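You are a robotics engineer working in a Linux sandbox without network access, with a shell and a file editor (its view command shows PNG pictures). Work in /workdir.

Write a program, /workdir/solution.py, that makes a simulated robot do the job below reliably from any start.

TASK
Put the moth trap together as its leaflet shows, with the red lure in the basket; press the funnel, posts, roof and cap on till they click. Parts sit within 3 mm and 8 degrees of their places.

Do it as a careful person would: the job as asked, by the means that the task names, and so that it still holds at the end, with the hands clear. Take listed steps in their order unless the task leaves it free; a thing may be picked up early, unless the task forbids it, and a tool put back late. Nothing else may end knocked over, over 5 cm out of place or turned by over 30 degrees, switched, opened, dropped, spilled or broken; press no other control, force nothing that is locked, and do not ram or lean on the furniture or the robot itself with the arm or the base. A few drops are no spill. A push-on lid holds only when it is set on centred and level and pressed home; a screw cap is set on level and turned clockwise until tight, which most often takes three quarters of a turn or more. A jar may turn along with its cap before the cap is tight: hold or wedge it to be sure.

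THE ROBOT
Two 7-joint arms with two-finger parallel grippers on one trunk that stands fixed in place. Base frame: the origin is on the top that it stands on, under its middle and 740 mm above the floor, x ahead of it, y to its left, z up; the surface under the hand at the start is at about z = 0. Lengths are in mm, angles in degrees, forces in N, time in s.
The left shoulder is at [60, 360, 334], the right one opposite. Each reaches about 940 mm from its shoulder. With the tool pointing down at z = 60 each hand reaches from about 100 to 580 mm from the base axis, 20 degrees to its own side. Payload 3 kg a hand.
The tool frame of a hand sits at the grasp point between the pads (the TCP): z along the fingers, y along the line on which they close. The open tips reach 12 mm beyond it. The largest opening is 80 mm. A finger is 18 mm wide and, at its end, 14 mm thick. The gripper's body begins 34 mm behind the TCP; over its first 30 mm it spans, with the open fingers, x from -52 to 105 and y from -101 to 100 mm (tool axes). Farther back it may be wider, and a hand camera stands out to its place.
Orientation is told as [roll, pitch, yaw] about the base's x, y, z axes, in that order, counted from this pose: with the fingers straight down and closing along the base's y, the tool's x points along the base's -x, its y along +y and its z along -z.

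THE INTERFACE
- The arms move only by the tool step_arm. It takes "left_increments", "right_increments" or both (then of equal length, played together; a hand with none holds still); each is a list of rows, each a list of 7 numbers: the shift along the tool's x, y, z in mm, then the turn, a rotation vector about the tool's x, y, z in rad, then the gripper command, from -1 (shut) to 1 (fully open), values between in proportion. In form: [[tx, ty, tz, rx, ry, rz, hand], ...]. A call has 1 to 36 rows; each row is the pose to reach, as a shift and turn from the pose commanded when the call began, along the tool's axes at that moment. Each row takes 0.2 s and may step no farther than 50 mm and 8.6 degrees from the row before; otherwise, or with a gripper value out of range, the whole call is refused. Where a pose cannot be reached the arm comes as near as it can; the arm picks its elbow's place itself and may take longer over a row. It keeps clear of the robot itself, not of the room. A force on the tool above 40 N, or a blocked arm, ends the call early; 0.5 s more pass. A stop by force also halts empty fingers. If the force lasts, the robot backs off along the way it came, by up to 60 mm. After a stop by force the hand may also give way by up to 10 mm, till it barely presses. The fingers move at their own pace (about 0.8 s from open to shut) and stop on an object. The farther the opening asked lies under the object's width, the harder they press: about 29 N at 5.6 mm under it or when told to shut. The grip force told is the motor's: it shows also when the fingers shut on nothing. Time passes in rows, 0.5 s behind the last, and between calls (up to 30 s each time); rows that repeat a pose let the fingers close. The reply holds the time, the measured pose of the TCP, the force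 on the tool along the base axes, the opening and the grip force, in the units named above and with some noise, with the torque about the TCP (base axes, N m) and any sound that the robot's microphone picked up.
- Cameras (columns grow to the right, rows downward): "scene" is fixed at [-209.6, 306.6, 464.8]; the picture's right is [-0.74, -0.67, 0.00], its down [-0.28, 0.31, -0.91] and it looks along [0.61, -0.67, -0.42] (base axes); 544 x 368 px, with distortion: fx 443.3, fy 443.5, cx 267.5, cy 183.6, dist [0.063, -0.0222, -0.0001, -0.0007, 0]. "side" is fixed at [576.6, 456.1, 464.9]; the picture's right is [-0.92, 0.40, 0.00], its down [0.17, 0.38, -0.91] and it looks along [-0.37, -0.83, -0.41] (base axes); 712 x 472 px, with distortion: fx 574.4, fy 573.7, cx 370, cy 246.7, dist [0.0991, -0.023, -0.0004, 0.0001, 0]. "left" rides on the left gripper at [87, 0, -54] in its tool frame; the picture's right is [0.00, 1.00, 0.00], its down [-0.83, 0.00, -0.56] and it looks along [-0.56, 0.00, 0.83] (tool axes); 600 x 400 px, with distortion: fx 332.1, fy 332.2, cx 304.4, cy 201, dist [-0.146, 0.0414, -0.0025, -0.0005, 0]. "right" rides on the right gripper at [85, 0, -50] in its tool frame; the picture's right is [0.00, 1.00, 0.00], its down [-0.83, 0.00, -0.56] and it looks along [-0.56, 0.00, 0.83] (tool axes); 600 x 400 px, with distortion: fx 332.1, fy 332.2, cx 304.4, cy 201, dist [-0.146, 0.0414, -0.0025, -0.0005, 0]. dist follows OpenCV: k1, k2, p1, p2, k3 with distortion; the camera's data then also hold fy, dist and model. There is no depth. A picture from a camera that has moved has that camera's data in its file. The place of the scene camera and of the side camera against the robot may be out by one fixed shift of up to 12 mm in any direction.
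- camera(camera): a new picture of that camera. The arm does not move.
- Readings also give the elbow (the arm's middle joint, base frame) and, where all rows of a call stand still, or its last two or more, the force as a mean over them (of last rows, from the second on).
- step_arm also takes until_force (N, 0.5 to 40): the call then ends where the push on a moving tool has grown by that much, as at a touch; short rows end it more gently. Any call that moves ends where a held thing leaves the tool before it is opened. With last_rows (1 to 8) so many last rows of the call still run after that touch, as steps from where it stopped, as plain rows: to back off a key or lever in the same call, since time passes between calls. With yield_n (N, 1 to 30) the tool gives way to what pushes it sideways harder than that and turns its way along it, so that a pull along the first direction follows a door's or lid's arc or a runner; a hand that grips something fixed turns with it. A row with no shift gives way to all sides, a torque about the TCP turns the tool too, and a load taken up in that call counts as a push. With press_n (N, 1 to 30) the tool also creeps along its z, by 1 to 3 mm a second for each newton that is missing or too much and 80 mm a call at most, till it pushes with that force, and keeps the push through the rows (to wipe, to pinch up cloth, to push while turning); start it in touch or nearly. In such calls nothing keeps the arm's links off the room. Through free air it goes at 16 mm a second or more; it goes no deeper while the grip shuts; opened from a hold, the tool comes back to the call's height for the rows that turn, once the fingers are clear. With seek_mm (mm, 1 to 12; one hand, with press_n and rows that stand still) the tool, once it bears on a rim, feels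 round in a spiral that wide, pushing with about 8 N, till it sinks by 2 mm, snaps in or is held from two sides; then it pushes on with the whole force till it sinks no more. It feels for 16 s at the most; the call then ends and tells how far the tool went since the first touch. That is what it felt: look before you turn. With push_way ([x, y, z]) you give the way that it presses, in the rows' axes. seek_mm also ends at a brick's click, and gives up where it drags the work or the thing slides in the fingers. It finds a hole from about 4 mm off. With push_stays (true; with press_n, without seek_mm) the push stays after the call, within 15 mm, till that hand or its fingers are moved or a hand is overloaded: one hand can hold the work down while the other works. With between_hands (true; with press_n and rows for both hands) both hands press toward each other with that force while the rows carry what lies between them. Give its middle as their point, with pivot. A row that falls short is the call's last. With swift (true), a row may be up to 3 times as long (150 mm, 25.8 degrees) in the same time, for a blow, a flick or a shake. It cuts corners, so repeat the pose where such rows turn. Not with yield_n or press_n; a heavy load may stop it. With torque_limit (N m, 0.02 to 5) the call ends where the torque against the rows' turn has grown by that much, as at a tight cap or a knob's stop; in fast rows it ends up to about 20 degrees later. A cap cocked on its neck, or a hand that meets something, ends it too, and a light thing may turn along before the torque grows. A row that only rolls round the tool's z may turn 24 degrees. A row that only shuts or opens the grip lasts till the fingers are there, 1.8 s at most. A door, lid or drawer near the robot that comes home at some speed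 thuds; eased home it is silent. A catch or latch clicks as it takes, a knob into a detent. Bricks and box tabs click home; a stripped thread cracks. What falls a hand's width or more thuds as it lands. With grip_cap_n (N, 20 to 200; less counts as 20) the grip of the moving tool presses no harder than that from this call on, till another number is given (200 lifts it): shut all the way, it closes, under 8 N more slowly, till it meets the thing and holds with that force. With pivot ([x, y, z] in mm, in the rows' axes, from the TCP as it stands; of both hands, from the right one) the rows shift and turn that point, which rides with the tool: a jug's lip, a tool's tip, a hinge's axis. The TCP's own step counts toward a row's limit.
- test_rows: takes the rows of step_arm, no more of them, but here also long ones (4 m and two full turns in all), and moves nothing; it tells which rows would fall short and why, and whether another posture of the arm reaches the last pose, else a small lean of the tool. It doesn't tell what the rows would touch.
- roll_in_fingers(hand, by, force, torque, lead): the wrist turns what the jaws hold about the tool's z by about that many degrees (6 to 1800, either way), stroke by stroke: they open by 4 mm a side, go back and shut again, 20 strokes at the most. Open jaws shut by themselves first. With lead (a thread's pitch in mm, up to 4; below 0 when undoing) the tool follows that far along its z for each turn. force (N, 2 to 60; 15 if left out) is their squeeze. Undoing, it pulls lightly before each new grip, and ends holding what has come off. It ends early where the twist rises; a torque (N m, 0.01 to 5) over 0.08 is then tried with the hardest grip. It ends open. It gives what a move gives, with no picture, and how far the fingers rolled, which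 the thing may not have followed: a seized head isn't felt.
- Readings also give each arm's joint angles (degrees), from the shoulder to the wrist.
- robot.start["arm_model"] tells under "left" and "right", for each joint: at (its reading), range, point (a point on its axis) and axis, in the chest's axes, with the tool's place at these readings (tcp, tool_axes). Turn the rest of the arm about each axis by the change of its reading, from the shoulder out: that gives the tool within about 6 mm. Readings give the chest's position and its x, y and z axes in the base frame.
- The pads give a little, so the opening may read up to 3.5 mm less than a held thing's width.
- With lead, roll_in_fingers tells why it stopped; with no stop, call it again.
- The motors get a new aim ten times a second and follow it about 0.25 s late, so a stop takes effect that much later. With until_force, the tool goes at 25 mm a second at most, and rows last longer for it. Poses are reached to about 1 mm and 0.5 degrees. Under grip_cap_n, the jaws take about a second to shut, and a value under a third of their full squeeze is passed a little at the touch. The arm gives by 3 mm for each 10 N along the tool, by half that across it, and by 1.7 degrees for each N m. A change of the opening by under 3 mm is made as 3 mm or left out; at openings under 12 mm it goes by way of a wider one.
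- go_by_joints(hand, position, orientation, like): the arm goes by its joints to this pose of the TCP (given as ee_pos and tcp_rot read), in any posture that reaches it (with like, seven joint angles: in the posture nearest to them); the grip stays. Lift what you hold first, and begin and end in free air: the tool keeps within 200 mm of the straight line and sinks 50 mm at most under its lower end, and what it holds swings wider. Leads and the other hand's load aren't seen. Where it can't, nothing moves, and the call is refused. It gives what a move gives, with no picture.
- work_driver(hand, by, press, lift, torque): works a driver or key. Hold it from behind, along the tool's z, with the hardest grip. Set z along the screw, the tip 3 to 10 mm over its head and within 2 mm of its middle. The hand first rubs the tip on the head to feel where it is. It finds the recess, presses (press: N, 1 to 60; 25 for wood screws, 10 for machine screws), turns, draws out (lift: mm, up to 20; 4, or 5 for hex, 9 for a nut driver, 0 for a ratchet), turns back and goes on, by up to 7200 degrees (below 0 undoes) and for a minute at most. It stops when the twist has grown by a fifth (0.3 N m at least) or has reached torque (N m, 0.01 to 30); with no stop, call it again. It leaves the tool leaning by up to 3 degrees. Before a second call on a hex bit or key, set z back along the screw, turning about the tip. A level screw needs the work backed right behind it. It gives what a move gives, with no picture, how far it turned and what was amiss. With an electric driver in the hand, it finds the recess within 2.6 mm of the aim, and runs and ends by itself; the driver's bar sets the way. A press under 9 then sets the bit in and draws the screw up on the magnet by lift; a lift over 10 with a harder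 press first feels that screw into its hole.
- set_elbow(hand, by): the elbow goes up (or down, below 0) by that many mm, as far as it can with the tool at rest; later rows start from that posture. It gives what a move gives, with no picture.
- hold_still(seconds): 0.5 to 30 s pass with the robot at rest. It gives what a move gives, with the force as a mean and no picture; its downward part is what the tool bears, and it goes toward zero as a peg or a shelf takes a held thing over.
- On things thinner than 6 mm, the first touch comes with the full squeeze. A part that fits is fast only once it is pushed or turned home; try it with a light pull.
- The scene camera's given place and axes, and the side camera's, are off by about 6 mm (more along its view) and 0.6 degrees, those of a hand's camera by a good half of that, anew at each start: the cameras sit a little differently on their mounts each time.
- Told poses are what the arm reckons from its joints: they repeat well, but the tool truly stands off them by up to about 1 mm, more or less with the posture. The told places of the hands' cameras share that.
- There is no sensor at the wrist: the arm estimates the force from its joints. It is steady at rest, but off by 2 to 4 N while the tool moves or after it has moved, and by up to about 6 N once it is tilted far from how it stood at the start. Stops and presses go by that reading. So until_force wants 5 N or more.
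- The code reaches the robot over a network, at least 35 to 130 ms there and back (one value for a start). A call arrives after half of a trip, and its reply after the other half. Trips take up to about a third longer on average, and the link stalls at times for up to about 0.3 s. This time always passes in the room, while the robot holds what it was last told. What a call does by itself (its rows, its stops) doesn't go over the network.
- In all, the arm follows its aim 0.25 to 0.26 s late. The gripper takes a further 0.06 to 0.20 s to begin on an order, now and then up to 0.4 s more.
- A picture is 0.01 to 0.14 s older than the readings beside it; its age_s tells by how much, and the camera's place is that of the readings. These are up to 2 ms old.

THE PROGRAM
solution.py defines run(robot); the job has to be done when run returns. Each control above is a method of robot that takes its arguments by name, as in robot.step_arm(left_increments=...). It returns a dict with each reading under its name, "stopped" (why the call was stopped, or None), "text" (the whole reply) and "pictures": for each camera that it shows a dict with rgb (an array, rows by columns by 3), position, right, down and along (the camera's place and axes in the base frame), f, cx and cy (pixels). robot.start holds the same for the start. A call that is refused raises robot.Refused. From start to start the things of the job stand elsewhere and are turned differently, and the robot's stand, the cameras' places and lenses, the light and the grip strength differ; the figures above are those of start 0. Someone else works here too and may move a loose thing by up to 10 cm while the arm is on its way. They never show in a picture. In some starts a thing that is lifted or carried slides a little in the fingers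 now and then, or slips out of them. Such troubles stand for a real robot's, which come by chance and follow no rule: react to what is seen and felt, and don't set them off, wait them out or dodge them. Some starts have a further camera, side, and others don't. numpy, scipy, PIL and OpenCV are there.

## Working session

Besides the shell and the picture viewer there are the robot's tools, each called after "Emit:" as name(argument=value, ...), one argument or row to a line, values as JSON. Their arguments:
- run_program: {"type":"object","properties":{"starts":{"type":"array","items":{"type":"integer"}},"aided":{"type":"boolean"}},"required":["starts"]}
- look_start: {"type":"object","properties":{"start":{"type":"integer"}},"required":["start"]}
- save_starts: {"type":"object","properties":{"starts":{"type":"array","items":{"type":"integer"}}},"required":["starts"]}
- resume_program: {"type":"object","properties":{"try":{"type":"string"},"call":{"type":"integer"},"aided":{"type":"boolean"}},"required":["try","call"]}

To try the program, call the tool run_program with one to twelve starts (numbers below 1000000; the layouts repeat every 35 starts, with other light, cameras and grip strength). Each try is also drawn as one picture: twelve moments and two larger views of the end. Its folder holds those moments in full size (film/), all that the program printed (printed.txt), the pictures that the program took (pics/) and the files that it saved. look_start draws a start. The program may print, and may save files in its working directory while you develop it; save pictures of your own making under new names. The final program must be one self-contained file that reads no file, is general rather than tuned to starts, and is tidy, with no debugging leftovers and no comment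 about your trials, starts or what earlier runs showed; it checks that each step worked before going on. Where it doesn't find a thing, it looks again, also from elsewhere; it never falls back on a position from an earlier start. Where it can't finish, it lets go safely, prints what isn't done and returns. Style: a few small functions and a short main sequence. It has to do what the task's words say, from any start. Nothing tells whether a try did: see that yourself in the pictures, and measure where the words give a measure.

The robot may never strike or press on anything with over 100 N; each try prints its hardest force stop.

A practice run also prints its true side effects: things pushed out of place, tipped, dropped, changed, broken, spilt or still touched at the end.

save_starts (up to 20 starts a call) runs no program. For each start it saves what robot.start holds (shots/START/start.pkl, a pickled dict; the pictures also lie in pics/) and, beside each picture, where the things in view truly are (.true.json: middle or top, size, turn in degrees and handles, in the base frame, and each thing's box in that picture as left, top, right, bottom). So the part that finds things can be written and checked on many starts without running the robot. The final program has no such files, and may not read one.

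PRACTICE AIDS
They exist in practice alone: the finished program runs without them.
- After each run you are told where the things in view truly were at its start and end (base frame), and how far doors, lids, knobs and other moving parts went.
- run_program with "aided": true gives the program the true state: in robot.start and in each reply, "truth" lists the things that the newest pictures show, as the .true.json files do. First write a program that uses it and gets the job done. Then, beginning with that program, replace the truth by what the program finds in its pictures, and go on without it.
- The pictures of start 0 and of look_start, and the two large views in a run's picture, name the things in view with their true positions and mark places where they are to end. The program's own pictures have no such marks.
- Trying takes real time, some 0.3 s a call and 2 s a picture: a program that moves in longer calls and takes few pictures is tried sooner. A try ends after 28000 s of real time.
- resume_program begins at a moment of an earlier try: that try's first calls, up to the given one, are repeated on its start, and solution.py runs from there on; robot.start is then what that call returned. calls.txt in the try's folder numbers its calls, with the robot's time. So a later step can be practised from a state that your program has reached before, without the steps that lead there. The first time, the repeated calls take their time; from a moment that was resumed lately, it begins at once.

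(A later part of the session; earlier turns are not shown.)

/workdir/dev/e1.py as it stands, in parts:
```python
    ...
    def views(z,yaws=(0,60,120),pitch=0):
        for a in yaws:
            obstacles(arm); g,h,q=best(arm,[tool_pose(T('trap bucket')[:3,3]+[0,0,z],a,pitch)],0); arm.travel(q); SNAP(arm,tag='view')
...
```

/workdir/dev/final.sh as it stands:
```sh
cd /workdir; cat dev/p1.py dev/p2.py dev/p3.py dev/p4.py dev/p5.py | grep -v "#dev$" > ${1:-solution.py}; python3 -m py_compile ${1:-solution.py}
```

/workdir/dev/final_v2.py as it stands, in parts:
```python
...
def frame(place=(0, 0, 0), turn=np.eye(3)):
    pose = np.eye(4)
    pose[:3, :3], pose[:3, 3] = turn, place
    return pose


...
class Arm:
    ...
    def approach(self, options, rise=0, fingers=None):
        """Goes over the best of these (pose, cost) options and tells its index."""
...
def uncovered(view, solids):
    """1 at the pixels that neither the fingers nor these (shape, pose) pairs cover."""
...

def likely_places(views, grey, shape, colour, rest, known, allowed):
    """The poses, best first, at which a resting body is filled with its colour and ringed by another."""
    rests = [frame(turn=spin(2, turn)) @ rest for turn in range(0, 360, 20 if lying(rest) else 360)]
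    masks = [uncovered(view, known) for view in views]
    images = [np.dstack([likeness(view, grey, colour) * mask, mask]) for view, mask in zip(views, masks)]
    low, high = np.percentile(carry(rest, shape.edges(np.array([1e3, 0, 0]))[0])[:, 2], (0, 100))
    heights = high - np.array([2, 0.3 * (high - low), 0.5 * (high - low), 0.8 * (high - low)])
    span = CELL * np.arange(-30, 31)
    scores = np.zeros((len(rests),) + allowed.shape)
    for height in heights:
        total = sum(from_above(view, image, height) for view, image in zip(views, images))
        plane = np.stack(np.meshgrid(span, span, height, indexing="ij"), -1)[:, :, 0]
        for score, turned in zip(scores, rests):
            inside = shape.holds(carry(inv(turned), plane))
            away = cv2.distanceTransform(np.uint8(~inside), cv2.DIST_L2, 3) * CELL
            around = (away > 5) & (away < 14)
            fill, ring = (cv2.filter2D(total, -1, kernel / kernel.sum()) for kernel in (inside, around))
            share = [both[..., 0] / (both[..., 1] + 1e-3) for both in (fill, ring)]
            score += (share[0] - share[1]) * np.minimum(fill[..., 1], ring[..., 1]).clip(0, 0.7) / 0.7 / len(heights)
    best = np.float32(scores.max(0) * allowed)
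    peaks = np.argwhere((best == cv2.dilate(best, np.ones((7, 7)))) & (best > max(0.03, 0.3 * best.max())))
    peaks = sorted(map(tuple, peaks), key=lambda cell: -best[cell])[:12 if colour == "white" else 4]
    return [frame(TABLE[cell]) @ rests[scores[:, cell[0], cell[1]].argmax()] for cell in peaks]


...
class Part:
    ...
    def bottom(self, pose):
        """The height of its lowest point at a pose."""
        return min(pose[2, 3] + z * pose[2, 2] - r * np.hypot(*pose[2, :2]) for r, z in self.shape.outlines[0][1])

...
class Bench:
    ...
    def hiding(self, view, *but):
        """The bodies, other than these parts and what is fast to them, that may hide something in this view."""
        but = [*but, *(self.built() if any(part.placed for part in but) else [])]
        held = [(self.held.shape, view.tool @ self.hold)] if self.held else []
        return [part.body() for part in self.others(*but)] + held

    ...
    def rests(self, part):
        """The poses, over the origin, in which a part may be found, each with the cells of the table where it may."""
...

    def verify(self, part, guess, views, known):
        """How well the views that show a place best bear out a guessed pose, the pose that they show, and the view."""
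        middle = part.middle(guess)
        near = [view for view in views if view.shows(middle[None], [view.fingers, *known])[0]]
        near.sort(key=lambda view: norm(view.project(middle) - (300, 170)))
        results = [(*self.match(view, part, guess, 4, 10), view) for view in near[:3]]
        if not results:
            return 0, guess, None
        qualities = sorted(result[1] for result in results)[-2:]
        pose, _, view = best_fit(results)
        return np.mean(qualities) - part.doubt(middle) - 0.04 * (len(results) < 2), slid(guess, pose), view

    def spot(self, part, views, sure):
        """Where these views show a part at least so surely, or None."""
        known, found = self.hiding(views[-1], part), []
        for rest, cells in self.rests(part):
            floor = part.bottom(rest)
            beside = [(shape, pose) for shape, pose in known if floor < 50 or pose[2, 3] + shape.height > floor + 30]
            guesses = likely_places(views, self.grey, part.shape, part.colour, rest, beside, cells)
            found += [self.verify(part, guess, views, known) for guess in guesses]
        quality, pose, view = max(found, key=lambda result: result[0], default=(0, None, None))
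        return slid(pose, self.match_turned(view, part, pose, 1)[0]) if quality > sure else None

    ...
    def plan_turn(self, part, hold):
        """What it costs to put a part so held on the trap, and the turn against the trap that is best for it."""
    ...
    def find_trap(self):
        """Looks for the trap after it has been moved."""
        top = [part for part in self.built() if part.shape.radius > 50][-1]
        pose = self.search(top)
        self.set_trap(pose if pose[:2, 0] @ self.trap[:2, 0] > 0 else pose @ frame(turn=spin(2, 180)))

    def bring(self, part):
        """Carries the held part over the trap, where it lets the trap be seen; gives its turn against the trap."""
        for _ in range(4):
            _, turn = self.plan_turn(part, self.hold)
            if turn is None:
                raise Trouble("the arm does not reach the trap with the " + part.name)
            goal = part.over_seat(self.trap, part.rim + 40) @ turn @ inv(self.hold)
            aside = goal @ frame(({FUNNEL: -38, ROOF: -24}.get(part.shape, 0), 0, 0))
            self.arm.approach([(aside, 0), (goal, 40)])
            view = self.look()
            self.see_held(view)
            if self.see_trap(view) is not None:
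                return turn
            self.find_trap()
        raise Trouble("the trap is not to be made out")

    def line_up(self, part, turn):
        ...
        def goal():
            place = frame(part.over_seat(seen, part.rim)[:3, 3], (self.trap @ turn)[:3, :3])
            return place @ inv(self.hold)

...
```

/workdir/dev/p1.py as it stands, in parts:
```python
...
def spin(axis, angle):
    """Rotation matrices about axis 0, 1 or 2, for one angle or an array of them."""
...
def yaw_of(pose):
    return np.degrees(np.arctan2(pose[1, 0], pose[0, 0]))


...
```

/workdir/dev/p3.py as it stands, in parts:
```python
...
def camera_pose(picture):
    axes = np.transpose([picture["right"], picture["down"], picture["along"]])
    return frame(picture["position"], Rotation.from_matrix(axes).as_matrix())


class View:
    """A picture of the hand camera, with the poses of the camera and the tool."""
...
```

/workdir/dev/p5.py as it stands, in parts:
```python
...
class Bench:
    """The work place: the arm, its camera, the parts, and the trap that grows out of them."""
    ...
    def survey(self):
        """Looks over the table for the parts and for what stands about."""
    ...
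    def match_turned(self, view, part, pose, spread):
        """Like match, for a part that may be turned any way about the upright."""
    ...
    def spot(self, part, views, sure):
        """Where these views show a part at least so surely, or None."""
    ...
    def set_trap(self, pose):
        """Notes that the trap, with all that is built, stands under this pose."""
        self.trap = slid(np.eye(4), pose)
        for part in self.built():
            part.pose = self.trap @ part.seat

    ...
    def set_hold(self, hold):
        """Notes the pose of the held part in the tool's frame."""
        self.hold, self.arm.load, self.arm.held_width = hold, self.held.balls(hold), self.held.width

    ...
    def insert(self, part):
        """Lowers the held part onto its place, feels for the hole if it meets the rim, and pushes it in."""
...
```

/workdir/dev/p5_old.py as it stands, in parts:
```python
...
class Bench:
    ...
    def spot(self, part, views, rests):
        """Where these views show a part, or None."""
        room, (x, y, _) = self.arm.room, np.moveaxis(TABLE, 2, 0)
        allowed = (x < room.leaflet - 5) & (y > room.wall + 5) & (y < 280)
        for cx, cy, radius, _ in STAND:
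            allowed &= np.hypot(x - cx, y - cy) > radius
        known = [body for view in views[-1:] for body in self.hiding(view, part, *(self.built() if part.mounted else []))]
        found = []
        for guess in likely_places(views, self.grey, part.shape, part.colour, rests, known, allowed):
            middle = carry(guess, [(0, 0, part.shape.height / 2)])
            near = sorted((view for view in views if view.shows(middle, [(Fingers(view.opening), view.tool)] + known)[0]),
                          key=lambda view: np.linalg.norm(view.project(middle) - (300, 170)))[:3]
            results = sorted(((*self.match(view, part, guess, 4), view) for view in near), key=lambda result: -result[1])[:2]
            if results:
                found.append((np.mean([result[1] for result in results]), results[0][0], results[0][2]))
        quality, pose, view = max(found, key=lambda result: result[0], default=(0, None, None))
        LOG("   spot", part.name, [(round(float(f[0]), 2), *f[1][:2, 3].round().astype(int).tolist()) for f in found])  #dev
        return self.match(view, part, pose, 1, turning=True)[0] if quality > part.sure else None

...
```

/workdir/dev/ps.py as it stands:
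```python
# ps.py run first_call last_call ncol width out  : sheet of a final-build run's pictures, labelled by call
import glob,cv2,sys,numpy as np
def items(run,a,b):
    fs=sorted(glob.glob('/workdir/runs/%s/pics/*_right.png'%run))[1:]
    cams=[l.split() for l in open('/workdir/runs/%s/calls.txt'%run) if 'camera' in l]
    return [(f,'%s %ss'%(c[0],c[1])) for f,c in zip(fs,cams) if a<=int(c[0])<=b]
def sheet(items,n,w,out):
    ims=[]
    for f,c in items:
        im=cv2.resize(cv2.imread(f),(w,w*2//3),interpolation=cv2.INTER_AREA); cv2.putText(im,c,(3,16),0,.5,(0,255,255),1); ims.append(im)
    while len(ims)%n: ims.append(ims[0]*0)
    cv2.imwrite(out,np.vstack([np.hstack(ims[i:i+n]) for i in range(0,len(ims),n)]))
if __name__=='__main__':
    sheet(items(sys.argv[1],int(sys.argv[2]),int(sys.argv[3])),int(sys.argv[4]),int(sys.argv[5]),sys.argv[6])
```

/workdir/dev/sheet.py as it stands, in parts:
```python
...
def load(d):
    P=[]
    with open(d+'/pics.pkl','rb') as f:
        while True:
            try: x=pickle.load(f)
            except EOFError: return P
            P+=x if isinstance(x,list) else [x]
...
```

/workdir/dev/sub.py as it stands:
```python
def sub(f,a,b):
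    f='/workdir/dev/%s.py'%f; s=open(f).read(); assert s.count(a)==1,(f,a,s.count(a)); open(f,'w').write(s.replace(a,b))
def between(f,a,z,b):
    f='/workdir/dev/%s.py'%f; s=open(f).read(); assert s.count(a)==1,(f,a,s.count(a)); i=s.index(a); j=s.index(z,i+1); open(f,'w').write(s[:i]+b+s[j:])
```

View /workdir/v/a.png

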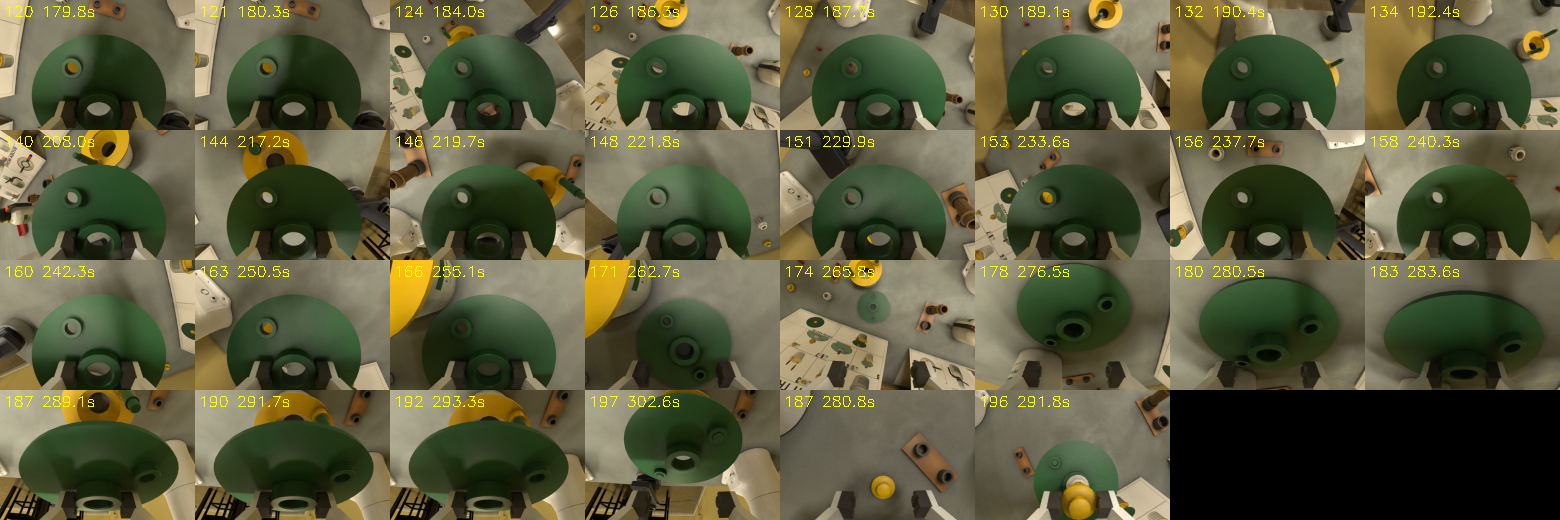

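```bash
cd /workdir/dev; mkdir -p bak28; cp p?.py bak28/; grep -ln "likely_places\|\.verify(" *.py | tr '\n' ' '; cat > e_tmp.py <<'EOF'
from sub import *
sub('p4','''def likely_places(views, grey, shape, colour, rest, known, allowed):''','''def likely_places(views, masks, grey, shape, colour, rest, allowed):''')
sub('p4','''    masks = [uncovered(view, known) for view in views]
    images = [np.dstack([likeness''','''    images = [np.dstack([likeness''')
sub('p5','''    def verify(self, part, guess, views, known):''','''    def verify(self, part, guess, views):''')
sub('p5','''[view.fingers, *known])[0]]''','''[view.fingers, *self.hiding(view, part)])[0]]''')
sub('p5','''        known, found = self.hiding(views[-1], part), []
        for rest, cells in self.rests(part):
            floor = part.bottom(rest)
            beside = [(shape, pose) for shape, pose in known if floor < 50 or pose[2, 3] + shape.height > floor + 30]
            guesses = likely_places(views, self.grey, part.shape, part.colour, rest, beside, cells)
            found += [self.verify(part, guess, views, known) for guess in guesses]
''','''        found = []
        for rest, cells in self.rests(part):
            level = part.bottom(rest) + 30 if part.bottom(rest) >= 50 else -np.inf
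            masks = [uncovered(view, [(shape, pose) for shape, pose in self.hiding(view, part)
                                      if pose[2, 3] + shape.height > level]) for view in views]
            guesses = likely_places(views, masks, self.grey, part.shape, part.colour, rest, cells)
            found += [self.verify(part, guess, views) for guess in guesses]
''')
sub('p5','''        for _ in range(4):
            _, turn = self.plan_turn(part, self.hold)
''','''        for further in (0, 80) * 3:
            _, turn = self.plan_turn(part, self.hold)
''')
sub('p5','''            self.arm.approach([(aside, 0), (goal, 40)])
''','''            self.arm.approach([(frame(-further * goal[:3, 0] * (1, 1, 0)) @ aside, 0), (goal, 40)])
''')
sub('p5','''                return turn
            self.find_trap()
''','''                return turn
            if further:
                self.find_trap()
''')
EOF
python3 e_tmp.py; rm e_tmp.py; cd ..; sh dev/final.sh dev/final_v3.py; diff dev/final_v2.py dev/final_v3.py | head -70; cat dev/t20.py; cat dev/lib.py; cat runs/028_start252/pics/$(ls runs/028_start252/pics | grep right.json | tail -1)
```

```text
final_v1.py final_v2.py p4.py p5.py p5_old.py t8.py 641c641
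< def likely_places(views, grey, shape, colour, rest, known, allowed):
---
> def likely_places(views, masks, grey, shape, colour, rest, allowed):
644d643
<     masks = [uncovered(view, known) for view in views]
950c949
<     def verify(self, part, guess, views, known):
---
>     def verify(self, part, guess, views):
953c952
<         near = [view for view in views if view.shows(middle[None], [view.fingers, *known])[0]]
---
>         near = [view for view in views if view.shows(middle[None], [view.fingers, *self.hiding(view, part)])[0]]
964c963
<         known, found = self.hiding(views[-1], part), []
---
>         found = []
966,969c965,969
<             floor = part.bottom(rest)
<             beside = [(shape, pose) for shape, pose in known if floor < 50 or pose[2, 3] + shape.height > floor + 30]
<             guesses = likely_places(views, self.grey, part.shape, part.colour, rest, beside, cells)
<             found += [self.verify(part, guess, views, known) for guess in guesses]
---
>             level = part.bottom(rest) + 30 if part.bottom(rest) >= 50 else -np.inf
>             masks = [uncovered(view, [(shape, pose) for shape, pose in self.hiding(view, part)
>                                       if pose[2, 3] + shape.height > level]) for view in views]
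>             guesses = likely_places(views, masks, self.grey, part.shape, part.colour, rest, cells)
>             found += [self.verify(part, guess, views) for guess in guesses]
1247c1247
<         for _ in range(4):
---
>         for further in (0, 80) * 3:
1253c1253
<             self.arm.approach([(aside, 0), (goal, 40)])
---
>             self.arm.approach([(frame(-further * goal[:3, 0] * (1, 1, 0)) @ aside, 0), (goal, 40)])
1258c1258,1259
<             self.find_trap()
---
>             if further:
>                 self.find_trap()
# survey regression on saved runs
from off import *
from multiprocessing import Pool
import lib
TN={'bucket':'trap bucket','funnel':'trap funnel','roof':'trap roof','basket':'lure basket','red lure':'red lure','first post':'roof post','second post':'roof post','cap':'basket cap'}
def job(run):
    P=load(run)[:6]; b=Bench(R); b.mount=b.told_mount=P[0]['told']; log=[]
    lib.LOG=lambda *a:log.append(a)
    b.look_round=lambda:[view_of(p) for p in P]; b.arm.open_to=lambda w:None; b.survey()
    out=run[-3:]
    for q,l in zip(sorted(b.parts,key=lambda p:-p.shape.radius),[l for l in log if l[0]=='   spot']):
        ts=[t['centre'] for p in P for t in p['truth'] or [] if t['name']==TN[q.name]]
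        d=99 if q.pose is None or not ts else np.linalg.norm(np.array(ts)[:,:2]-q.pose[:2,3],axis=1).min()
        out+=' %s %.2f/%.2f%s'%(q.name[:3],l[3][0][0] if l[3] else 0,l[3][1][0] if len(l[3])>1 else 0,' !!%.0f'%d if d>5 else '')
    return out
if __name__=='__main__':
    cv2.setNumThreads(1)
    with Pool(2) as pool: print('\n'.join(pool.map(job,sorted(sum((glob.glob('runs/'+g) for g in sys.argv[1:]),[])),1)))
# offline access to the final-style parts
import sys,glob,time; sys.path.insert(0,'/workdir/dev')
from sheet import sheet,load
import os
LOG=print
for _f in ('p1','p2','p3','p4','p5'):
    if os.path.exists('/workdir/dev/%s.py'%_f): exec(compile(open('/workdir/dev/%s.py'%_f).read(),_f,'exec'))
np.set_printoptions(suppress=True,precision=2,linewidth=170)
inv=np.linalg.inv
SH={'trap bucket':BUCKET,'trap funnel':FUNNEL,'trap roof':ROOF,'lure basket':BASKET,'red lure':LURE,'roof post':POST,'basket cap':CAP}
def tpose(t): return frame([*t['centre'][:2],np.mean(t['foot_top_z'])-SH[t['name']].height/2-.4*(t['name']!='roof post')],spin(2,t['yaw']))
def six(T): return np.r_[T[:3,3],np.degrees(Rotation.from_matrix(T[:3,:3]).as_rotvec())]
def getmount(P):
    for p in P:
        if 'tool' not in p: p['tool']=tool_pose(p['ee'],*p['rpy'][::-1])
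        p.setdefault('opening',80)
    M=np.array([inv(p['tool'])@camera_pose(p) for p in P]); return frame(np.median(M[:,:3,3],0),Rotation.from_matrix(M[:,:3,:3]).mean().as_matrix())
def mkview(p,M,C=np.eye(4)):
    tool=camera_pose(p)@inv(M); return View(p,tool@C@M,tool,p['opening'])
def fingercal(p,M,sp=(3,3,3,.15,.15,.15)):
    v=mkview(p,M); T,q=fit(v,[(Fingers(p['opening']),np.eye(4))],v.tool,sp,None); return inv(T)@v.tool,q
def overlay(v,bodies,size=400,pad=.6):
    U=[]
    for s,T in bodies:
        P=carry(T,s.edges(carry(inv(T),v.eye[:3,3]))[0]); U.append(v.project(P[v.shows(P,[(Fingers(v.opening),v.tool)]+bodies if isinstance(s,Shape) else [])]))
    u=np.concatenate(U)
    if len(u)<2: u=np.array([[0,0],[600,400.]])
    c=(u.min(0)+u.max(0))/2; k=size/2/max(20,(u.max(0)-u.min(0)).max()*pad); h=size/2
    im=cv2.warpAffine(v.picture['rgb'][:,:,::-1],np.array([[-k,0,h+k*c[0]],[0,-k,h+k*c[1]]]),(size,size),flags=cv2.INTER_CUBIC); im=np.clip(255*(im/max(1,im.max()))**.6,0,255).astype(np.uint8)
    for a in (h-k*(u-c)).round().astype(int): cv2.circle(im,tuple(map(int,a)),1,(255,0,0),-1)
    return im
{"position": [227.6, -186.8, 295.3], "right": [-0.9701, 0.2428, -0.0012], "down": [0.2239, 0.8965, 0.3823], "along": [0.0938, 0.3706, -0.9241], "f": 332.1, "cx": 304.4, "cy": 201.0, "fy": 332.2, "dist": [-0.146, 0.0414, -0.0025, -0.0005, 0], "model": "radial", "age_s": 0.037}
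```

Emit:
save_starts(
  starts=[252],
)

```text
shots/252: start.pkl, pics/000_scene.true.json, pics/000_right.true.json, pics/000_left.true.json, pics/000_side.true.json
```

```bash
cd /workdir; cat > dev/t30.py <<'EOF'
import sys,json,pickle,importlib.util,cv2,numpy as np
sys.path.insert(0,'/workdir/dev')
from ps import items,sheet
np.set_printoptions(suppress=True,precision=1)
class R: start=pickle.load(open('/workdir/shots/252/start.pkl','rb')); Refused=KeyError
for ver in sys.argv[1:]:
    spec=importlib.util.spec_from_file_location('s','/workdir/dev/%s.py'%ver); s=importlib.util.module_from_spec(spec); spec.loader.exec_module(s)
    b=s.Bench(R)
    def view(it,opening):
        p=json.load(open(it[0][:-3]+'json')); p['rgb']=cv2.imread(it[0])[:,:,::-1].copy()
        tool=s.camera_pose(p)@s.inv(b.told_mount); return s.View(p,tool@b.mount,tool,opening)
    I=lambda a,c:items('028_start252',a,c)
    b.look_round=lambda:[view(i,80) for i in I(0,15)]; b.arm.open_to=lambda w:None; b.survey()
    for p in b.parts[:4]: p.placed=True
    b.set_trap(s.frame((246,-115,0),s.spin(2,137)))
    roof=b.parts[4]; v=view(I(116,116)[0],39.5); pose,q=b.match_turned(v,roof,roof.pose,4); print(ver,'roof',q,pose[:3,3])
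    b.held=roof; b.set_hold(s.inv(v.tool)@pose)
    V=[view(i,39.5) for i in I(121,134)]
    for d in ((0,0),(60,40)):
        b.set_trap(s.frame((246+d[0],-115+d[1],0),s.spin(2,137)))
        r=b.spot(b.parts[1],V,b.parts[1].sure); print('  funnel',None if r is None else (r[:3,3],s.yaw_of(r)))
sheet(items('028_start251',165,186),7,220,'/workdir/v/a.png')
EOF
python3 dev/t30.py final_v2 final_v3
```

```text
final_v2 roof 0.4903914 [354.5 -50.4  -0.4]
  funnel None
  funnel None
final_v3 roof 0.4903914 [354.5 -50.4  -0.4]
  funnel (array([ 246.6, -115.3,   58.6]), np.float64(136.2343649332003))
  funnel (array([ 246.6, -115.3,   58.6]), np.float64(136.2343649332003))
```

View /workdir/v/a.png

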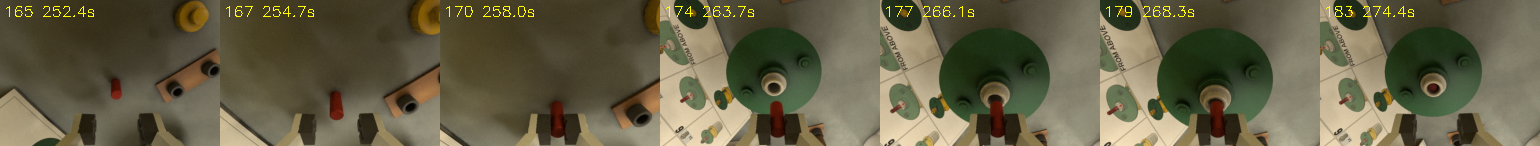

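```bash
cd /workdir/dev; cat > e_tmp.py <<'EOF'
from sub import *
sub('p5','''            level = part.bottom(rest) + 30 if part.bottom(rest) >= 50 else -np.inf
''','''            floor = part.bottom(rest)
''')
sub('p5','''if pose[2, 3] + shape.height > level]) for view in views]''','''if floor < 50 or pose[2, 3] + shape.height > floor + 30]) for view in views]''')
EOF
python3 e_tmp.py; rm e_tmp.py; cd ..; sh dev/final.sh; cp solution.py dev/final_v3.py; awk 'length>120' solution.py; python3 dev/t30.py final_v3
```

```text
final_v3 roof 0.4903914 [354.5 -50.4  -0.4]
  funnel (array([ 246.6, -115.3,   58.6]), np.float64(136.2343649332003))
  funnel (array([ 246.6, -115.3,   58.6]), np.float64(136.2343649332003))
```

Emit:
run_program(
  starts=[287,259,260,261,262,263,264,265,266,267,268,269],
  aided=false,
)

```text
start 287: the program ran to its end; ended at 288 s after 203 calls; force stops 0; side effects: none; picture: runs/030_start287/film.png
truly, at the start (base frame, mm): trap bucket middle [182.0, -161.0, 43.0], turned -171.0 degrees; lure basket middle [376.0, -241.0, 22.0], turned -167.0 degrees; red lure middle [273.0, -417.0, 16.0], turned -177.0 degrees; trap funnel middle [182.0, -7.0, 22.0], turned -13.0 degrees; roof post middle [238.0, -250.0, 39.0], turned -90.0 degrees; roof post middle [290.0, -250.0, 39.0], turned -90.0 degrees; trap roof middle [354.0, -51.0, 9.0], turned -72.0 degrees; basket cap middle [395.0, -430.0, 13.0], turned 178.0 degrees; leaflet middle [565.0, -150.0, 133.0], turned -90.0 degrees
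truly, at the end (base frame, mm): trap bucket middle [242.0, -114.0, 43.0], turned -158.0 degrees; lure basket middle [242.0, -113.0, 155.0], turned -172.0 degrees; red lure middle [243.0, -114.0, 154.0], turned 164.0 degrees; trap funnel middle [242.0, -114.0, 81.0], turned -50.0 degrees; roof post middle [213.0, -79.0, 124.0], turned -2.0 degrees; roof post middle [272.0, -149.0, 124.0], turned -102.0 degrees; trap roof middle [242.0, -114.0, 155.0], turned -50.0 degrees; basket cap middle [242.0, -113.0, 180.0], turned -156.0 degrees; dosing cup middle [304.0, 370.0, 185.0], turned -90.0 degrees; leaflet middle [565.0, -150.0, 133.0], turned -90.0 degrees; hand sprayer middle [304.0, 369.0, 79.0], turned -90.0 degrees; leaflet middle [563.0, 370.0, 133.0], turned -90.0 degrees
The trap is together.

start 259: the program ran to its end; ended at 313 s after 202 calls; force stops 0; side effects: none; picture: runs/030_start259/film.png
truly, at the start (base frame, mm): trap bucket middle [294.0, -440.0, 43.0], turned -44.0 degrees; lure basket middle [195.0, -224.0, 22.0], turned 14.0 degrees; red lure middle [443.0, -271.0, 16.0], turned -26.0 degrees; trap funnel middle [227.0, -9.0, 22.0], turned 102.0 degrees; roof post middle [288.0, -300.0, 39.0], turned -90.0 degrees; roof post middle [340.0, -300.0, 39.0], turned -90.0 degrees; trap roof middle [434.0, -50.0, 9.0], turned -90.0 degrees; basket cap middle [413.0, -159.0, 13.0], turned -50.0 degrees; leaflet middle [615.0, -200.0, 133.0], turned -90.0 degrees; cracked barrel middle [329.0, 135.0, 58.0], turned -90.0 degrees
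truly, at the end (base frame, mm): trap bucket middle [388.0, -425.0, 43.0], turned -30.0 degrees; lure basket middle [388.0, -426.0, 155.0], turned 86.0 degrees; red lure middle [390.0, -425.0, 154.0], turned 0.0 degrees; trap funnel middle [388.0, -425.0, 81.0], turned 13.0 degrees; roof post middle [433.0, -415.0, 124.0], turned -133.0 degrees; roof post middle [344.0, -436.0, 124.0], turned 175.0 degrees; trap roof middle [388.0, -425.0, 155.0], turned 13.0 degrees; basket cap middle [388.0, -426.0, 180.0], turned -33.0 degrees; dosing cup middle [354.0, 320.0, 185.0], turned -90.0 degrees; lock ring middle [354.0, 320.0, 159.0], turned -90.0 degrees; leaflet middle [615.0, -200.0, 133.0], turned -90.0 degrees; hand sprayer middle [354.0, 319.0, 79.0], turned -90.0 degrees
The trap is together.

start 260: the program ran to its end; ended at 339 s after 213 calls; force stops 0; side effects: none; picture: runs/030_start260/film.png
truly, at the start (base frame, mm): trap bucket middle [309.0, -150.0, 43.0], turned 175.0 degrees; lure basket middle [210.0, -174.0, 22.0], turned -115.0 degrees; red lure middle [417.0, -292.0, 16.0], turned 118.0 degrees; trap funnel middle [228.0, 68.0, 22.0], turned 91.0 degrees; roof post middle [288.0, -250.0, 39.0], turned -90.0 degrees; roof post middle [340.0, -250.0, 39.0], turned -90.0 degrees; trap roof middle [414.0, 8.0, 9.0], turned -85.0 degrees; basket cap middle [467.0, -212.0, 13.0], turned -106.0 degrees; leaflet middle [615.0, -150.0, 133.0], turned -90.0 degrees
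truly, at the end (base frame, mm): trap bucket middle [380.0, -117.0, 43.0], turned 174.0 degrees; lure basket middle [381.0, -116.0, 155.0], turned -25.0 degrees; red lure middle [381.0, -117.0, 154.0], turned -149.0 degrees; trap funnel middle [380.0, -117.0, 81.0], turned 92.0 degrees; roof post middle [382.0, -163.0, 124.0], turned -2.0 degrees; roof post middle [379.0, -71.0, 124.0], turned 1.0 degrees; trap roof middle [380.0, -117.0, 155.0], turned -88.0 degrees; basket cap middle [381.0, -116.0, 180.0], turned -14.0 degrees; leaflet middle [615.0, -150.0, 133.0], turned -90.0 degrees; leaflet middle [613.0, 370.0, 133.0], turned -90.0 degrees
The trap is together.

start 261: the program ran to its end; ended at 289 s after 188 calls; force stops 0; side effects: none; picture: runs/030_start261/film.png
truly, at the start (base frame, mm): trap bucket middle [426.0, -153.0, 43.0], turned 172.0 degrees; lure basket middle [229.0, -184.0, 22.0], turned 31.0 degrees; red lure middle [262.0, -333.0, 16.0], turned 172.0 degrees; trap funnel middle [230.0, -63.0, 22.0], turned -155.0 degrees; roof post middle [288.0, -250.0, 39.0], turned -90.0 degrees; roof post middle [340.0, -250.0, 39.0], turned -90.0 degrees; trap roof middle [419.0, 3.0, 9.0], turned -88.0 degrees; basket cap middle [371.0, -352.0, 13.0], turned -55.0 degrees; leaflet middle [615.0, -150.0, 133.0], turned -90.0 degrees; cracked barrel middle [329.0, 185.0, 58.0], turned -90.0 degrees; leaflet middle [613.0, 370.0, 133.0], turned -90.0 degrees
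truly, at the end (base frame, mm): trap bucket middle [431.0, -154.0, 43.0], turned 170.0 degrees; lure basket middle [432.0, -154.0, 155.0], turned 27.0 degrees; red lure middle [432.0, -155.0, 154.0], turned 69.0 degrees; trap funnel middle [431.0, -154.0, 81.0], turned 178.0 degrees; roof post middle [385.0, -153.0, 124.0], turned -89.0 degrees; roof post middle [477.0, -156.0, 124.0], turned -92.0 degrees; trap roof middle [431.0, -154.0, 155.0], turned 178.0 degrees; basket cap middle [432.0, -154.0, 180.0], turned -60.0 degrees; hand sprayer middle [354.0, 369.0, 79.0], turned -90.0 degrees; leaflet middle [615.0, -150.0, 133.0], turned -90.0 degrees; leaflet middle [613.0, 370.0, 133.0], turned -90.0 degrees
The trap is together.

start 262: the program ran to its end; ended at 451 s after 273 calls; force stops 0; side effects: none; picture: runs/030_start262/film.png
truly, at the start (base frame, mm): trap bucket middle [211.0, -136.0, 43.0], turned -66.0 degrees; lure basket middle [289.0, -320.0, 22.0], turned -94.0 degrees; red lure middle [361.0, -166.0, 16.0], turned -173.0 degrees; trap funnel middle [125.0, 20.0, 22.0], turned -87.0 degrees; roof post middle [238.0, -250.0, 39.0], turned -90.0 degrees; roof post middle [290.0, -250.0, 39.0], turned -90.0 degrees; trap roof middle [366.0, -67.0, 9.0], turned -92.0 degrees; basket cap middle [375.0, -305.0, 13.0], turned -99.0 degrees; leaflet middle [565.0, -149.0, 133.0], turned -90.0 degrees
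truly, at the end (base frame, mm): trap bucket middle [223.0, -75.0, 43.0], turned -75.0 degrees; lure basket middle [223.0, -74.0, 155.0], turned -53.0 degrees; red lure middle [225.0, -74.0, 154.0], turned -167.0 degrees; trap funnel middle [223.0, -75.0, 81.0], turned -158.0 degrees; roof post middle [266.0, -58.0, 124.0], turned -70.0 degrees; roof post middle [181.0, -92.0, 124.0], turned -72.0 degrees; trap roof middle [223.0, -75.0, 155.0], turned -158.0 degrees; basket cap middle [223.0, -74.0, 180.0], turned -63.0 degrees; dosing cup middle [304.0, 370.0, 185.0], turned -90.0 degrees; leaflet middle [565.0, -149.0, 133.0], turned -90.0 degrees; lock ring middle [304.0, 370.0, 159.0], turned -90.0 degrees; hand sprayer middle [304.0, 369.0, 79.0], turned -90.0 degrees; leaflet middle [563.0, 370.0, 133.0], turned -90.0 degrees
Again, as the roof does not go in
The trap is together.

start 263: the program ran to its end; ended at 322 s after 217 calls; force stops 0; side effects: none; picture: runs/030_start263/film.png
truly, at the start (base frame, mm): trap bucket middle [318.0, -191.0, 43.0], turned -93.0 degrees; lure basket middle [344.0, -397.0, 22.0], turned 165.0 degrees; red lure middle [226.0, -259.0, 16.0], turned 156.0 degrees; trap funnel middle [204.0, -11.0, 22.0], turned -44.0 degrees; roof post middle [288.0, -300.0, 39.0], turned -90.0 degrees; roof post middle [340.0, -300.0, 39.0], turned -90.0 degrees; trap roof middle [402.0, -46.0, 9.0], turned -95.0 degrees; basket cap middle [441.0, -198.0, 13.0], turned -36.0 degrees; leaflet middle [615.0, -200.0, 133.0], turned -90.0 degrees; cracked barrel middle [329.0, 135.0, 58.0], turned -90.0 degrees
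truly, at the end (base frame, mm): trap bucket middle [282.0, -91.0, 43.0], turned -53.0 degrees; lure basket middle [282.0, -90.0, 155.0], turned -152.0 degrees; red lure middle [281.0, -90.0, 154.0], turned 134.0 degrees; trap funnel middle [282.0, -91.0, 81.0], turned -142.0 degrees; roof post middle [246.0, -119.0, 124.0], turned -34.0 degrees; roof post middle [318.0, -63.0, 124.0], turned -45.0 degrees; trap roof middle [282.0, -91.0, 155.0], turned -141.0 degrees; basket cap middle [282.0, -90.0, 180.0], turned -14.0 degrees; dosing cup middle [354.0, 320.0, 185.0], turned -90.0 degrees; lock ring middle [354.0, 320.0, 159.0], turned -90.0 degrees; leaflet middle [615.0, -200.0, 133.0], turned -90.0 degrees; hand sprayer middle [354.0, 319.0, 79.0], turned -90.0 degrees
The trap is together.

start 264: the program ran to its end; ended at 332 s after 210 calls; force stops 0; side effects: none; picture: runs/030_start264/film.png
truly, at the start (base frame, mm): trap bucket middle [412.0, -377.0, 43.0], turned -97.0 degrees; lure basket middle [207.0, -369.0, 22.0], turned -160.0 degrees; red lure middle [371.0, -74.0, 16.0], turned -119.0 degrees; trap funnel middle [273.0, -135.0, 22.0], turned 102.0 degrees; roof post middle [288.0, -250.0, 39.0], turned -90.0 degrees; roof post middle [340.0, -250.0, 39.0], turned -90.0 degrees; trap roof middle [370.0, 41.0, 9.0], turned 84.0 degrees; basket cap middle [456.0, -85.0, 13.0], turned 179.0 degrees; leaflet middle [615.0, -150.0, 133.0], turned -90.0 degrees; cracked barrel middle [329.0, 185.0, 58.0], turned -90.0 degrees
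truly, at the end (base frame, mm): trap bucket middle [217.0, 7.0, 43.0], turned -62.0 degrees; lure basket middle [217.0, 7.0, 155.0], turned 175.0 degrees; red lure middle [216.0, 6.0, 154.0], turned -21.0 degrees; trap funnel middle [217.0, 7.0, 81.0], turned 74.0 degrees; roof post middle [204.0, -37.0, 124.0], turned -17.0 degrees; roof post middle [230.0, 51.0, 124.0], turned 59.0 degrees; trap roof middle [217.0, 7.0, 155.0], turned 74.0 degrees; basket cap middle [217.0, 7.0, 180.0], turned -157.0 degrees; dosing cup middle [354.0, 370.0, 185.0], turned -90.0 degrees; lock ring middle [354.0, 370.0, 159.0], turned -90.0 degrees; leaflet middle [615.0, -150.0, 133.0], turned -90.0 degrees; hand sprayer middle [354.0, 369.0, 79.0], turned -90.0 degrees; leaflet middle [613.0, 370.0, 133.0], turned -90.0 degrees
The trap is together.

start 265: the program ran to its end; ended at 305 s after 202 calls; force stops 0; side effects: none; picture: runs/030_start265/film.png
truly, at the start (base frame, mm): trap bucket middle [339.0, -357.0, 43.0], turned -104.0 degrees; lure basket middle [228.0, -165.0, 22.0], turned 40.0 degrees; red lure middle [162.0, -121.0, 16.0], turned -11.0 degrees; trap funnel middle [386.0, 39.0, 22.0], turned 44.0 degrees; roof post middle [288.0, -250.0, 39.0], turned -90.0 degrees; roof post middle [340.0, -250.0, 39.0], turned -90.0 degrees; trap roof middle [367.0, -141.0, 9.0], turned -173.0 degrees; basket cap middle [223.0, -65.0, 13.0], turned 47.0 degrees; leaflet middle [613.0, -130.0, 133.0], turned -89.0 degrees; cracked barrel middle [329.0, 185.0, 58.0], turned -90.0 degrees
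truly, at the end (base frame, mm): trap bucket middle [427.0, -342.0, 43.0], turned -74.0 degrees; lure basket middle [428.0, -343.0, 155.0], turned -7.0 degrees; red lure middle [427.0, -343.0, 154.0], turned -78.0 degrees; trap funnel middle [427.0, -342.0, 81.0], turned 165.0 degrees; roof post middle [472.0, -355.0, 124.0], turned -133.0 degrees; roof post middle [383.0, -330.0, 124.0], turned 141.0 degrees; trap roof middle [427.0, -342.0, 155.0], turned 165.0 degrees; basket cap middle [428.0, -343.0, 180.0], turned -1.0 degrees; leaflet middle [613.0, 370.0, 133.0], turned -90.0 degrees
The trap is together.

start 266: the program ran to its end; ended at 316 s after 220 calls; force stops 0; side effects: none; picture: runs/030_start266/film.png
truly, at the start (base frame, mm): trap bucket middle [372.0, -400.0, 43.0], turned 93.0 degrees; lure basket middle [426.0, -274.0, 22.0], turned 76.0 degrees; red lure middle [376.0, -296.0, 16.0], turned 116.0 degrees; trap funnel middle [129.0, -39.0, 22.0], turned -103.0 degrees; roof post middle [288.0, -250.0, 39.0], turned -90.0 degrees; roof post middle [340.0, -250.0, 39.0], turned -90.0 degrees; trap roof middle [401.0, 1.0, 9.0], turned -71.0 degrees; basket cap middle [245.0, -322.0, 13.0], turned -172.0 degrees; leaflet middle [608.0, -198.0, 133.0], turned -91.0 degrees; cracked barrel middle [329.0, 185.0, 58.0], turned -90.0 degrees
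truly, at the end (base frame, mm): trap bucket middle [290.0, -115.0, 43.0], turned 106.0 degrees; lure basket middle [291.0, -115.0, 155.0], turned 98.0 degrees; red lure middle [291.0, -115.0, 154.0], turned 120.0 degrees; trap funnel middle [290.0, -115.0, 81.0], turned -167.0 degrees; roof post middle [245.0, -125.0, 124.0], turned -70.0 degrees; roof post middle [335.0, -105.0, 124.0], turned -89.0 degrees; trap roof middle [290.0, -115.0, 155.0], turned 13.0 degrees; basket cap middle [291.0, -115.0, 180.0], turned -161.0 degrees; dosing cup middle [354.0, 370.0, 185.0], turned -90.0 degrees; lock ring middle [354.0, 370.0, 159.0], turned -90.0 degrees; hand sprayer middle [354.0, 369.0, 79.0], turned -90.0 degrees; leaflet middle [608.0, -198.0, 133.0], turned -91.0 degrees; leaflet middle [613.0, 370.0, 133.0], turned -90.0 degrees
The trap is together.

start 267: the program ran to its end; ended at 331 s after 204 calls; force stops 0; side effects: none; picture: runs/030_start267/film.png
truly, at the start (base frame, mm): trap bucket middle [426.0, -231.0, 43.0], turned -173.0 degrees; lure basket middle [218.0, -218.0, 22.0], turned -117.0 degrees; red lure middle [190.0, -160.0, 16.0], turned -21.0 degrees; trap funnel middle [277.0, -118.0, 22.0], turned -179.0 degrees; roof post middle [288.0, -250.0, 39.0], turned -90.0 degrees; roof post middle [340.0, -250.0, 39.0], turned -90.0 degrees; trap roof middle [434.0, 0.0, 9.0], turned -90.0 degrees; basket cap middle [211.0, -281.0, 13.0], turned 101.0 degrees; leaflet middle [615.0, -150.0, 133.0], turned -90.0 degrees; cracked barrel middle [329.0, 185.0, 58.0], turned -90.0 degrees; dosing cup middle [354.0, 370.0, 185.0], turned -90.0 degrees; lock ring middle [354.0, 370.0, 159.0], turned -90.0 degrees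; leaflet middle [613.0, 370.0, 133.0], turned -90.0 degrees
truly, at the end (base frame, mm): trap bucket middle [226.0, 40.0, 43.0], turned -173.0 degrees; lure basket middle [226.0, 40.0, 155.0], turned 154.0 degrees; red lure middle [226.0, 41.0, 154.0], turned -18.0 degrees; trap funnel middle [226.0, 40.0, 81.0], turned 179.0 degrees; roof post middle [180.0, 41.0, 124.0], turned 60.0 degrees; roof post middle [272.0, 39.0, 124.0], turned -86.0 degrees; trap roof middle [226.0, 40.0, 155.0], turned -1.0 degrees; basket cap middle [226.0, 40.0, 180.0], turned 23.0 degrees; dosing cup middle [354.0, 370.0, 185.0], turned -90.0 degrees; lock ring middle [354.0, 370.0, 159.0], turned -90.0 degrees; leaflet middle [615.0, -150.0, 133.0], turned -90.0 degrees; hand sprayer middle [354.0, 369.0, 79.0], turned -90.0 degrees; leaflet middle [613.0, 370.0, 133.0], turned -90.0 degrees
The trap is together.

start 268: the program ran to its end; ended at 333 s after 230 calls; force stops 0; side effects: none; picture: runs/030_start268/film.png
truly, at the start (base frame, mm): trap bucket middle [259.0, -380.0, 43.0], turned 64.0 degrees; lure basket middle [345.0, -130.0, 22.0], turned -139.0 degrees; red lure middle [418.0, -300.0, 16.0], turned -106.0 degrees; trap funnel middle [155.0, -25.0, 22.0], turned 159.0 degrees; roof post middle [288.0, -250.0, 39.0], turned -90.0 degrees; roof post middle [340.0, -250.0, 39.0], turned -90.0 degrees; trap roof middle [394.0, 0.0, 9.0], turned -65.0 degrees; basket cap middle [291.0, -199.0, 13.0], turned 8.0 degrees; leaflet middle [619.0, -165.0, 133.0], turned -89.0 degrees
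truly, at the end (base frame, mm): trap bucket middle [264.0, 50.0, 43.0], turned -118.0 degrees; lure basket middle [263.0, 51.0, 155.0], turned 51.0 degrees; red lure middle [263.0, 50.0, 154.0], turned -54.0 degrees; trap funnel middle [264.0, 50.0, 81.0], turned -174.0 degrees; roof post middle [309.0, 55.0, 124.0], turned -161.0 degrees; roof post middle [218.0, 45.0, 124.0], turned -172.0 degrees; trap roof middle [264.0, 50.0, 155.0], turned 6.0 degrees; basket cap middle [263.0, 51.0, 180.0], turned 47.0 degrees; dosing cup middle [354.0, 370.0, 185.0], turned -90.0 degrees; hand sprayer middle [354.0, 369.0, 79.0], turned -90.0 degrees; leaflet middle [619.0, -165.0, 133.0], turned -89.0 degrees; cracked barrel middle [329.0, 185.0, 58.0], turned -90.0 degrees; leaflet middle [613.0, 370.0, 133.0], turned -90.0 degrees
The trap is together.

start 269: the program ran to its end; ended at 330 s after 203 calls; force stops 0; side effects: none; picture: runs/030_start269/film.png
truly, at the start (base frame, mm): trap bucket middle [214.0, -136.0, 43.0], turned 147.0 degrees; lure basket middle [426.0, -241.0, 22.0], turned -72.0 degrees; red lure middle [461.0, -374.0, 16.0], turned -12.0 degrees; trap funnel middle [191.0, 18.0, 22.0], turned -9.0 degrees; roof post middle [288.0, -250.0, 39.0], turned -90.0 degrees; roof post middle [340.0, -250.0, 39.0], turned -90.0 degrees; trap roof middle [418.0, -80.0, 9.0], turned -85.0 degrees; basket cap middle [305.0, -375.0, 13.0], turned -19.0 degrees; leaflet middle [616.0, -139.0, 133.0], turned -89.0 degrees; cracked barrel middle [329.0, 185.0, 58.0], turned -90.0 degrees; dosing cup middle [354.0, 370.0, 185.0], turned -90.0 degrees
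truly, at the end (base frame, mm): trap bucket middle [264.0, -100.0, 43.0], turned -175.0 degrees; lure basket middle [264.0, -100.0, 155.0], turned -59.0 degrees; red lure middle [263.0, -102.0, 154.0], turned 35.0 degrees; trap funnel middle [264.0, -100.0, 81.0], turned 90.0 degrees; roof post middle [264.0, -54.0, 124.0], turned -3.0 degrees; roof post middle [264.0, -146.0, 124.0], turned -48.0 degrees; trap roof middle [264.0, -100.0, 155.0], turned -90.0 degrees; basket cap middle [264.0, -100.0, 180.0], turned 29.0 degrees; dosing cup middle [354.0, 370.0, 185.0], turned -90.0 degrees; lock ring middle [354.0, 370.0, 159.0], turned -90.0 degrees; hand sprayer middle [354.0, 369.0, 79.0], turned -90.0 degrees; leaflet middle [616.0, -139.0, 133.0], turned -89.0 degrees; leaflet middle [613.0, 370.0, 133.0], turned -90.0 degrees
The trap is together.
```

```bash
cd /workdir; awk '{printf "%s:%s:%s ", $1,$2,substr($4,1,1)} END{print ""}' runs/030_start262/calls.txt | cut -d' ' -f100-200 | fold -w 220; python3 dev/ps.py 030_start262 104 200 7 225 v/a.png; cd dev; python3 -c "
from ps import *
sheet([(items(d.split('/')[-1],0,999)[-1][0],d[-3:]) for d in sorted(glob.glob('/workdir/runs/030*'))],6,260,'/workdir/v/b.png')"
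```

```text
100:156.3:s 101:157.3:s 102:157.5:c 103:158.9:s 104:159.1:c 105:161.1:s 106:164.4:s 107:167.3:s 108:170.2:s 109:172.3:s 110:173.9:s 111:174.1:c 112:175.9:s 113:178.2:g 114:179.6:g 115:179.7:c 116:183.8:s 117:184.0:c 118:
186.0:s 119:187.8:s 120:187.9:c 121:190.5:s 122:192.4:g 123:193.9:g 124:194.0:c 125:195.7:s 126:196.8:s 127:196.9:c 128:198.5:s 129:198.6:c 130:200.8:s 131:206.4:s 132:208.7:s 133:209.7:g 134:209.8:c 135:211.4:s 136:212.
4:s 137:212.6:c 138:214.1:s 139:214.2:c 140:216.3:s 141:224.3:s 142:226.5:s 143:227.5:g 144:227.7:c 145:229.2:g 146:229.4:c 147:231.9:s 148:233.2:s 149:233.3:c 150:234.8:s 151:235.0:c 152:237.0:s 153:254.1:s 154:256.1:s 
155:257.3:g 156:257.4:c 157:259.1:s 158:260.1:s 159:260.3:c 160:261.8:s 161:262.0:c 162:264.0:s 163:281.2:s 164:283.3:s 165:284.9:g 166:286.5:g 167:286.6:c 168:289.3:s 169:291.7:s 170:292.8:s 171:294.6:s 172:294.8:c 173:
296.8:g 174:298.6:g 175:298.8:c 176:301.9:s 177:305.7:g 178:308.4:g 179:308.6:c 180:312.7:s 181:312.9:c 182:314.9:s 183:316.2:s 184:316.3:c 185:318.9:s 186:320.6:g 187:322.0:g 188:322.1:c 189:323.9:s 190:325.0:s 191:325.
2:c 192:326.8:s 193:326.9:c 194:330.3:s 195:333.2:s 196:336.0:s 197:337.9:s 198:339.6:s 199:339.8:c 200:341.4:s
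```

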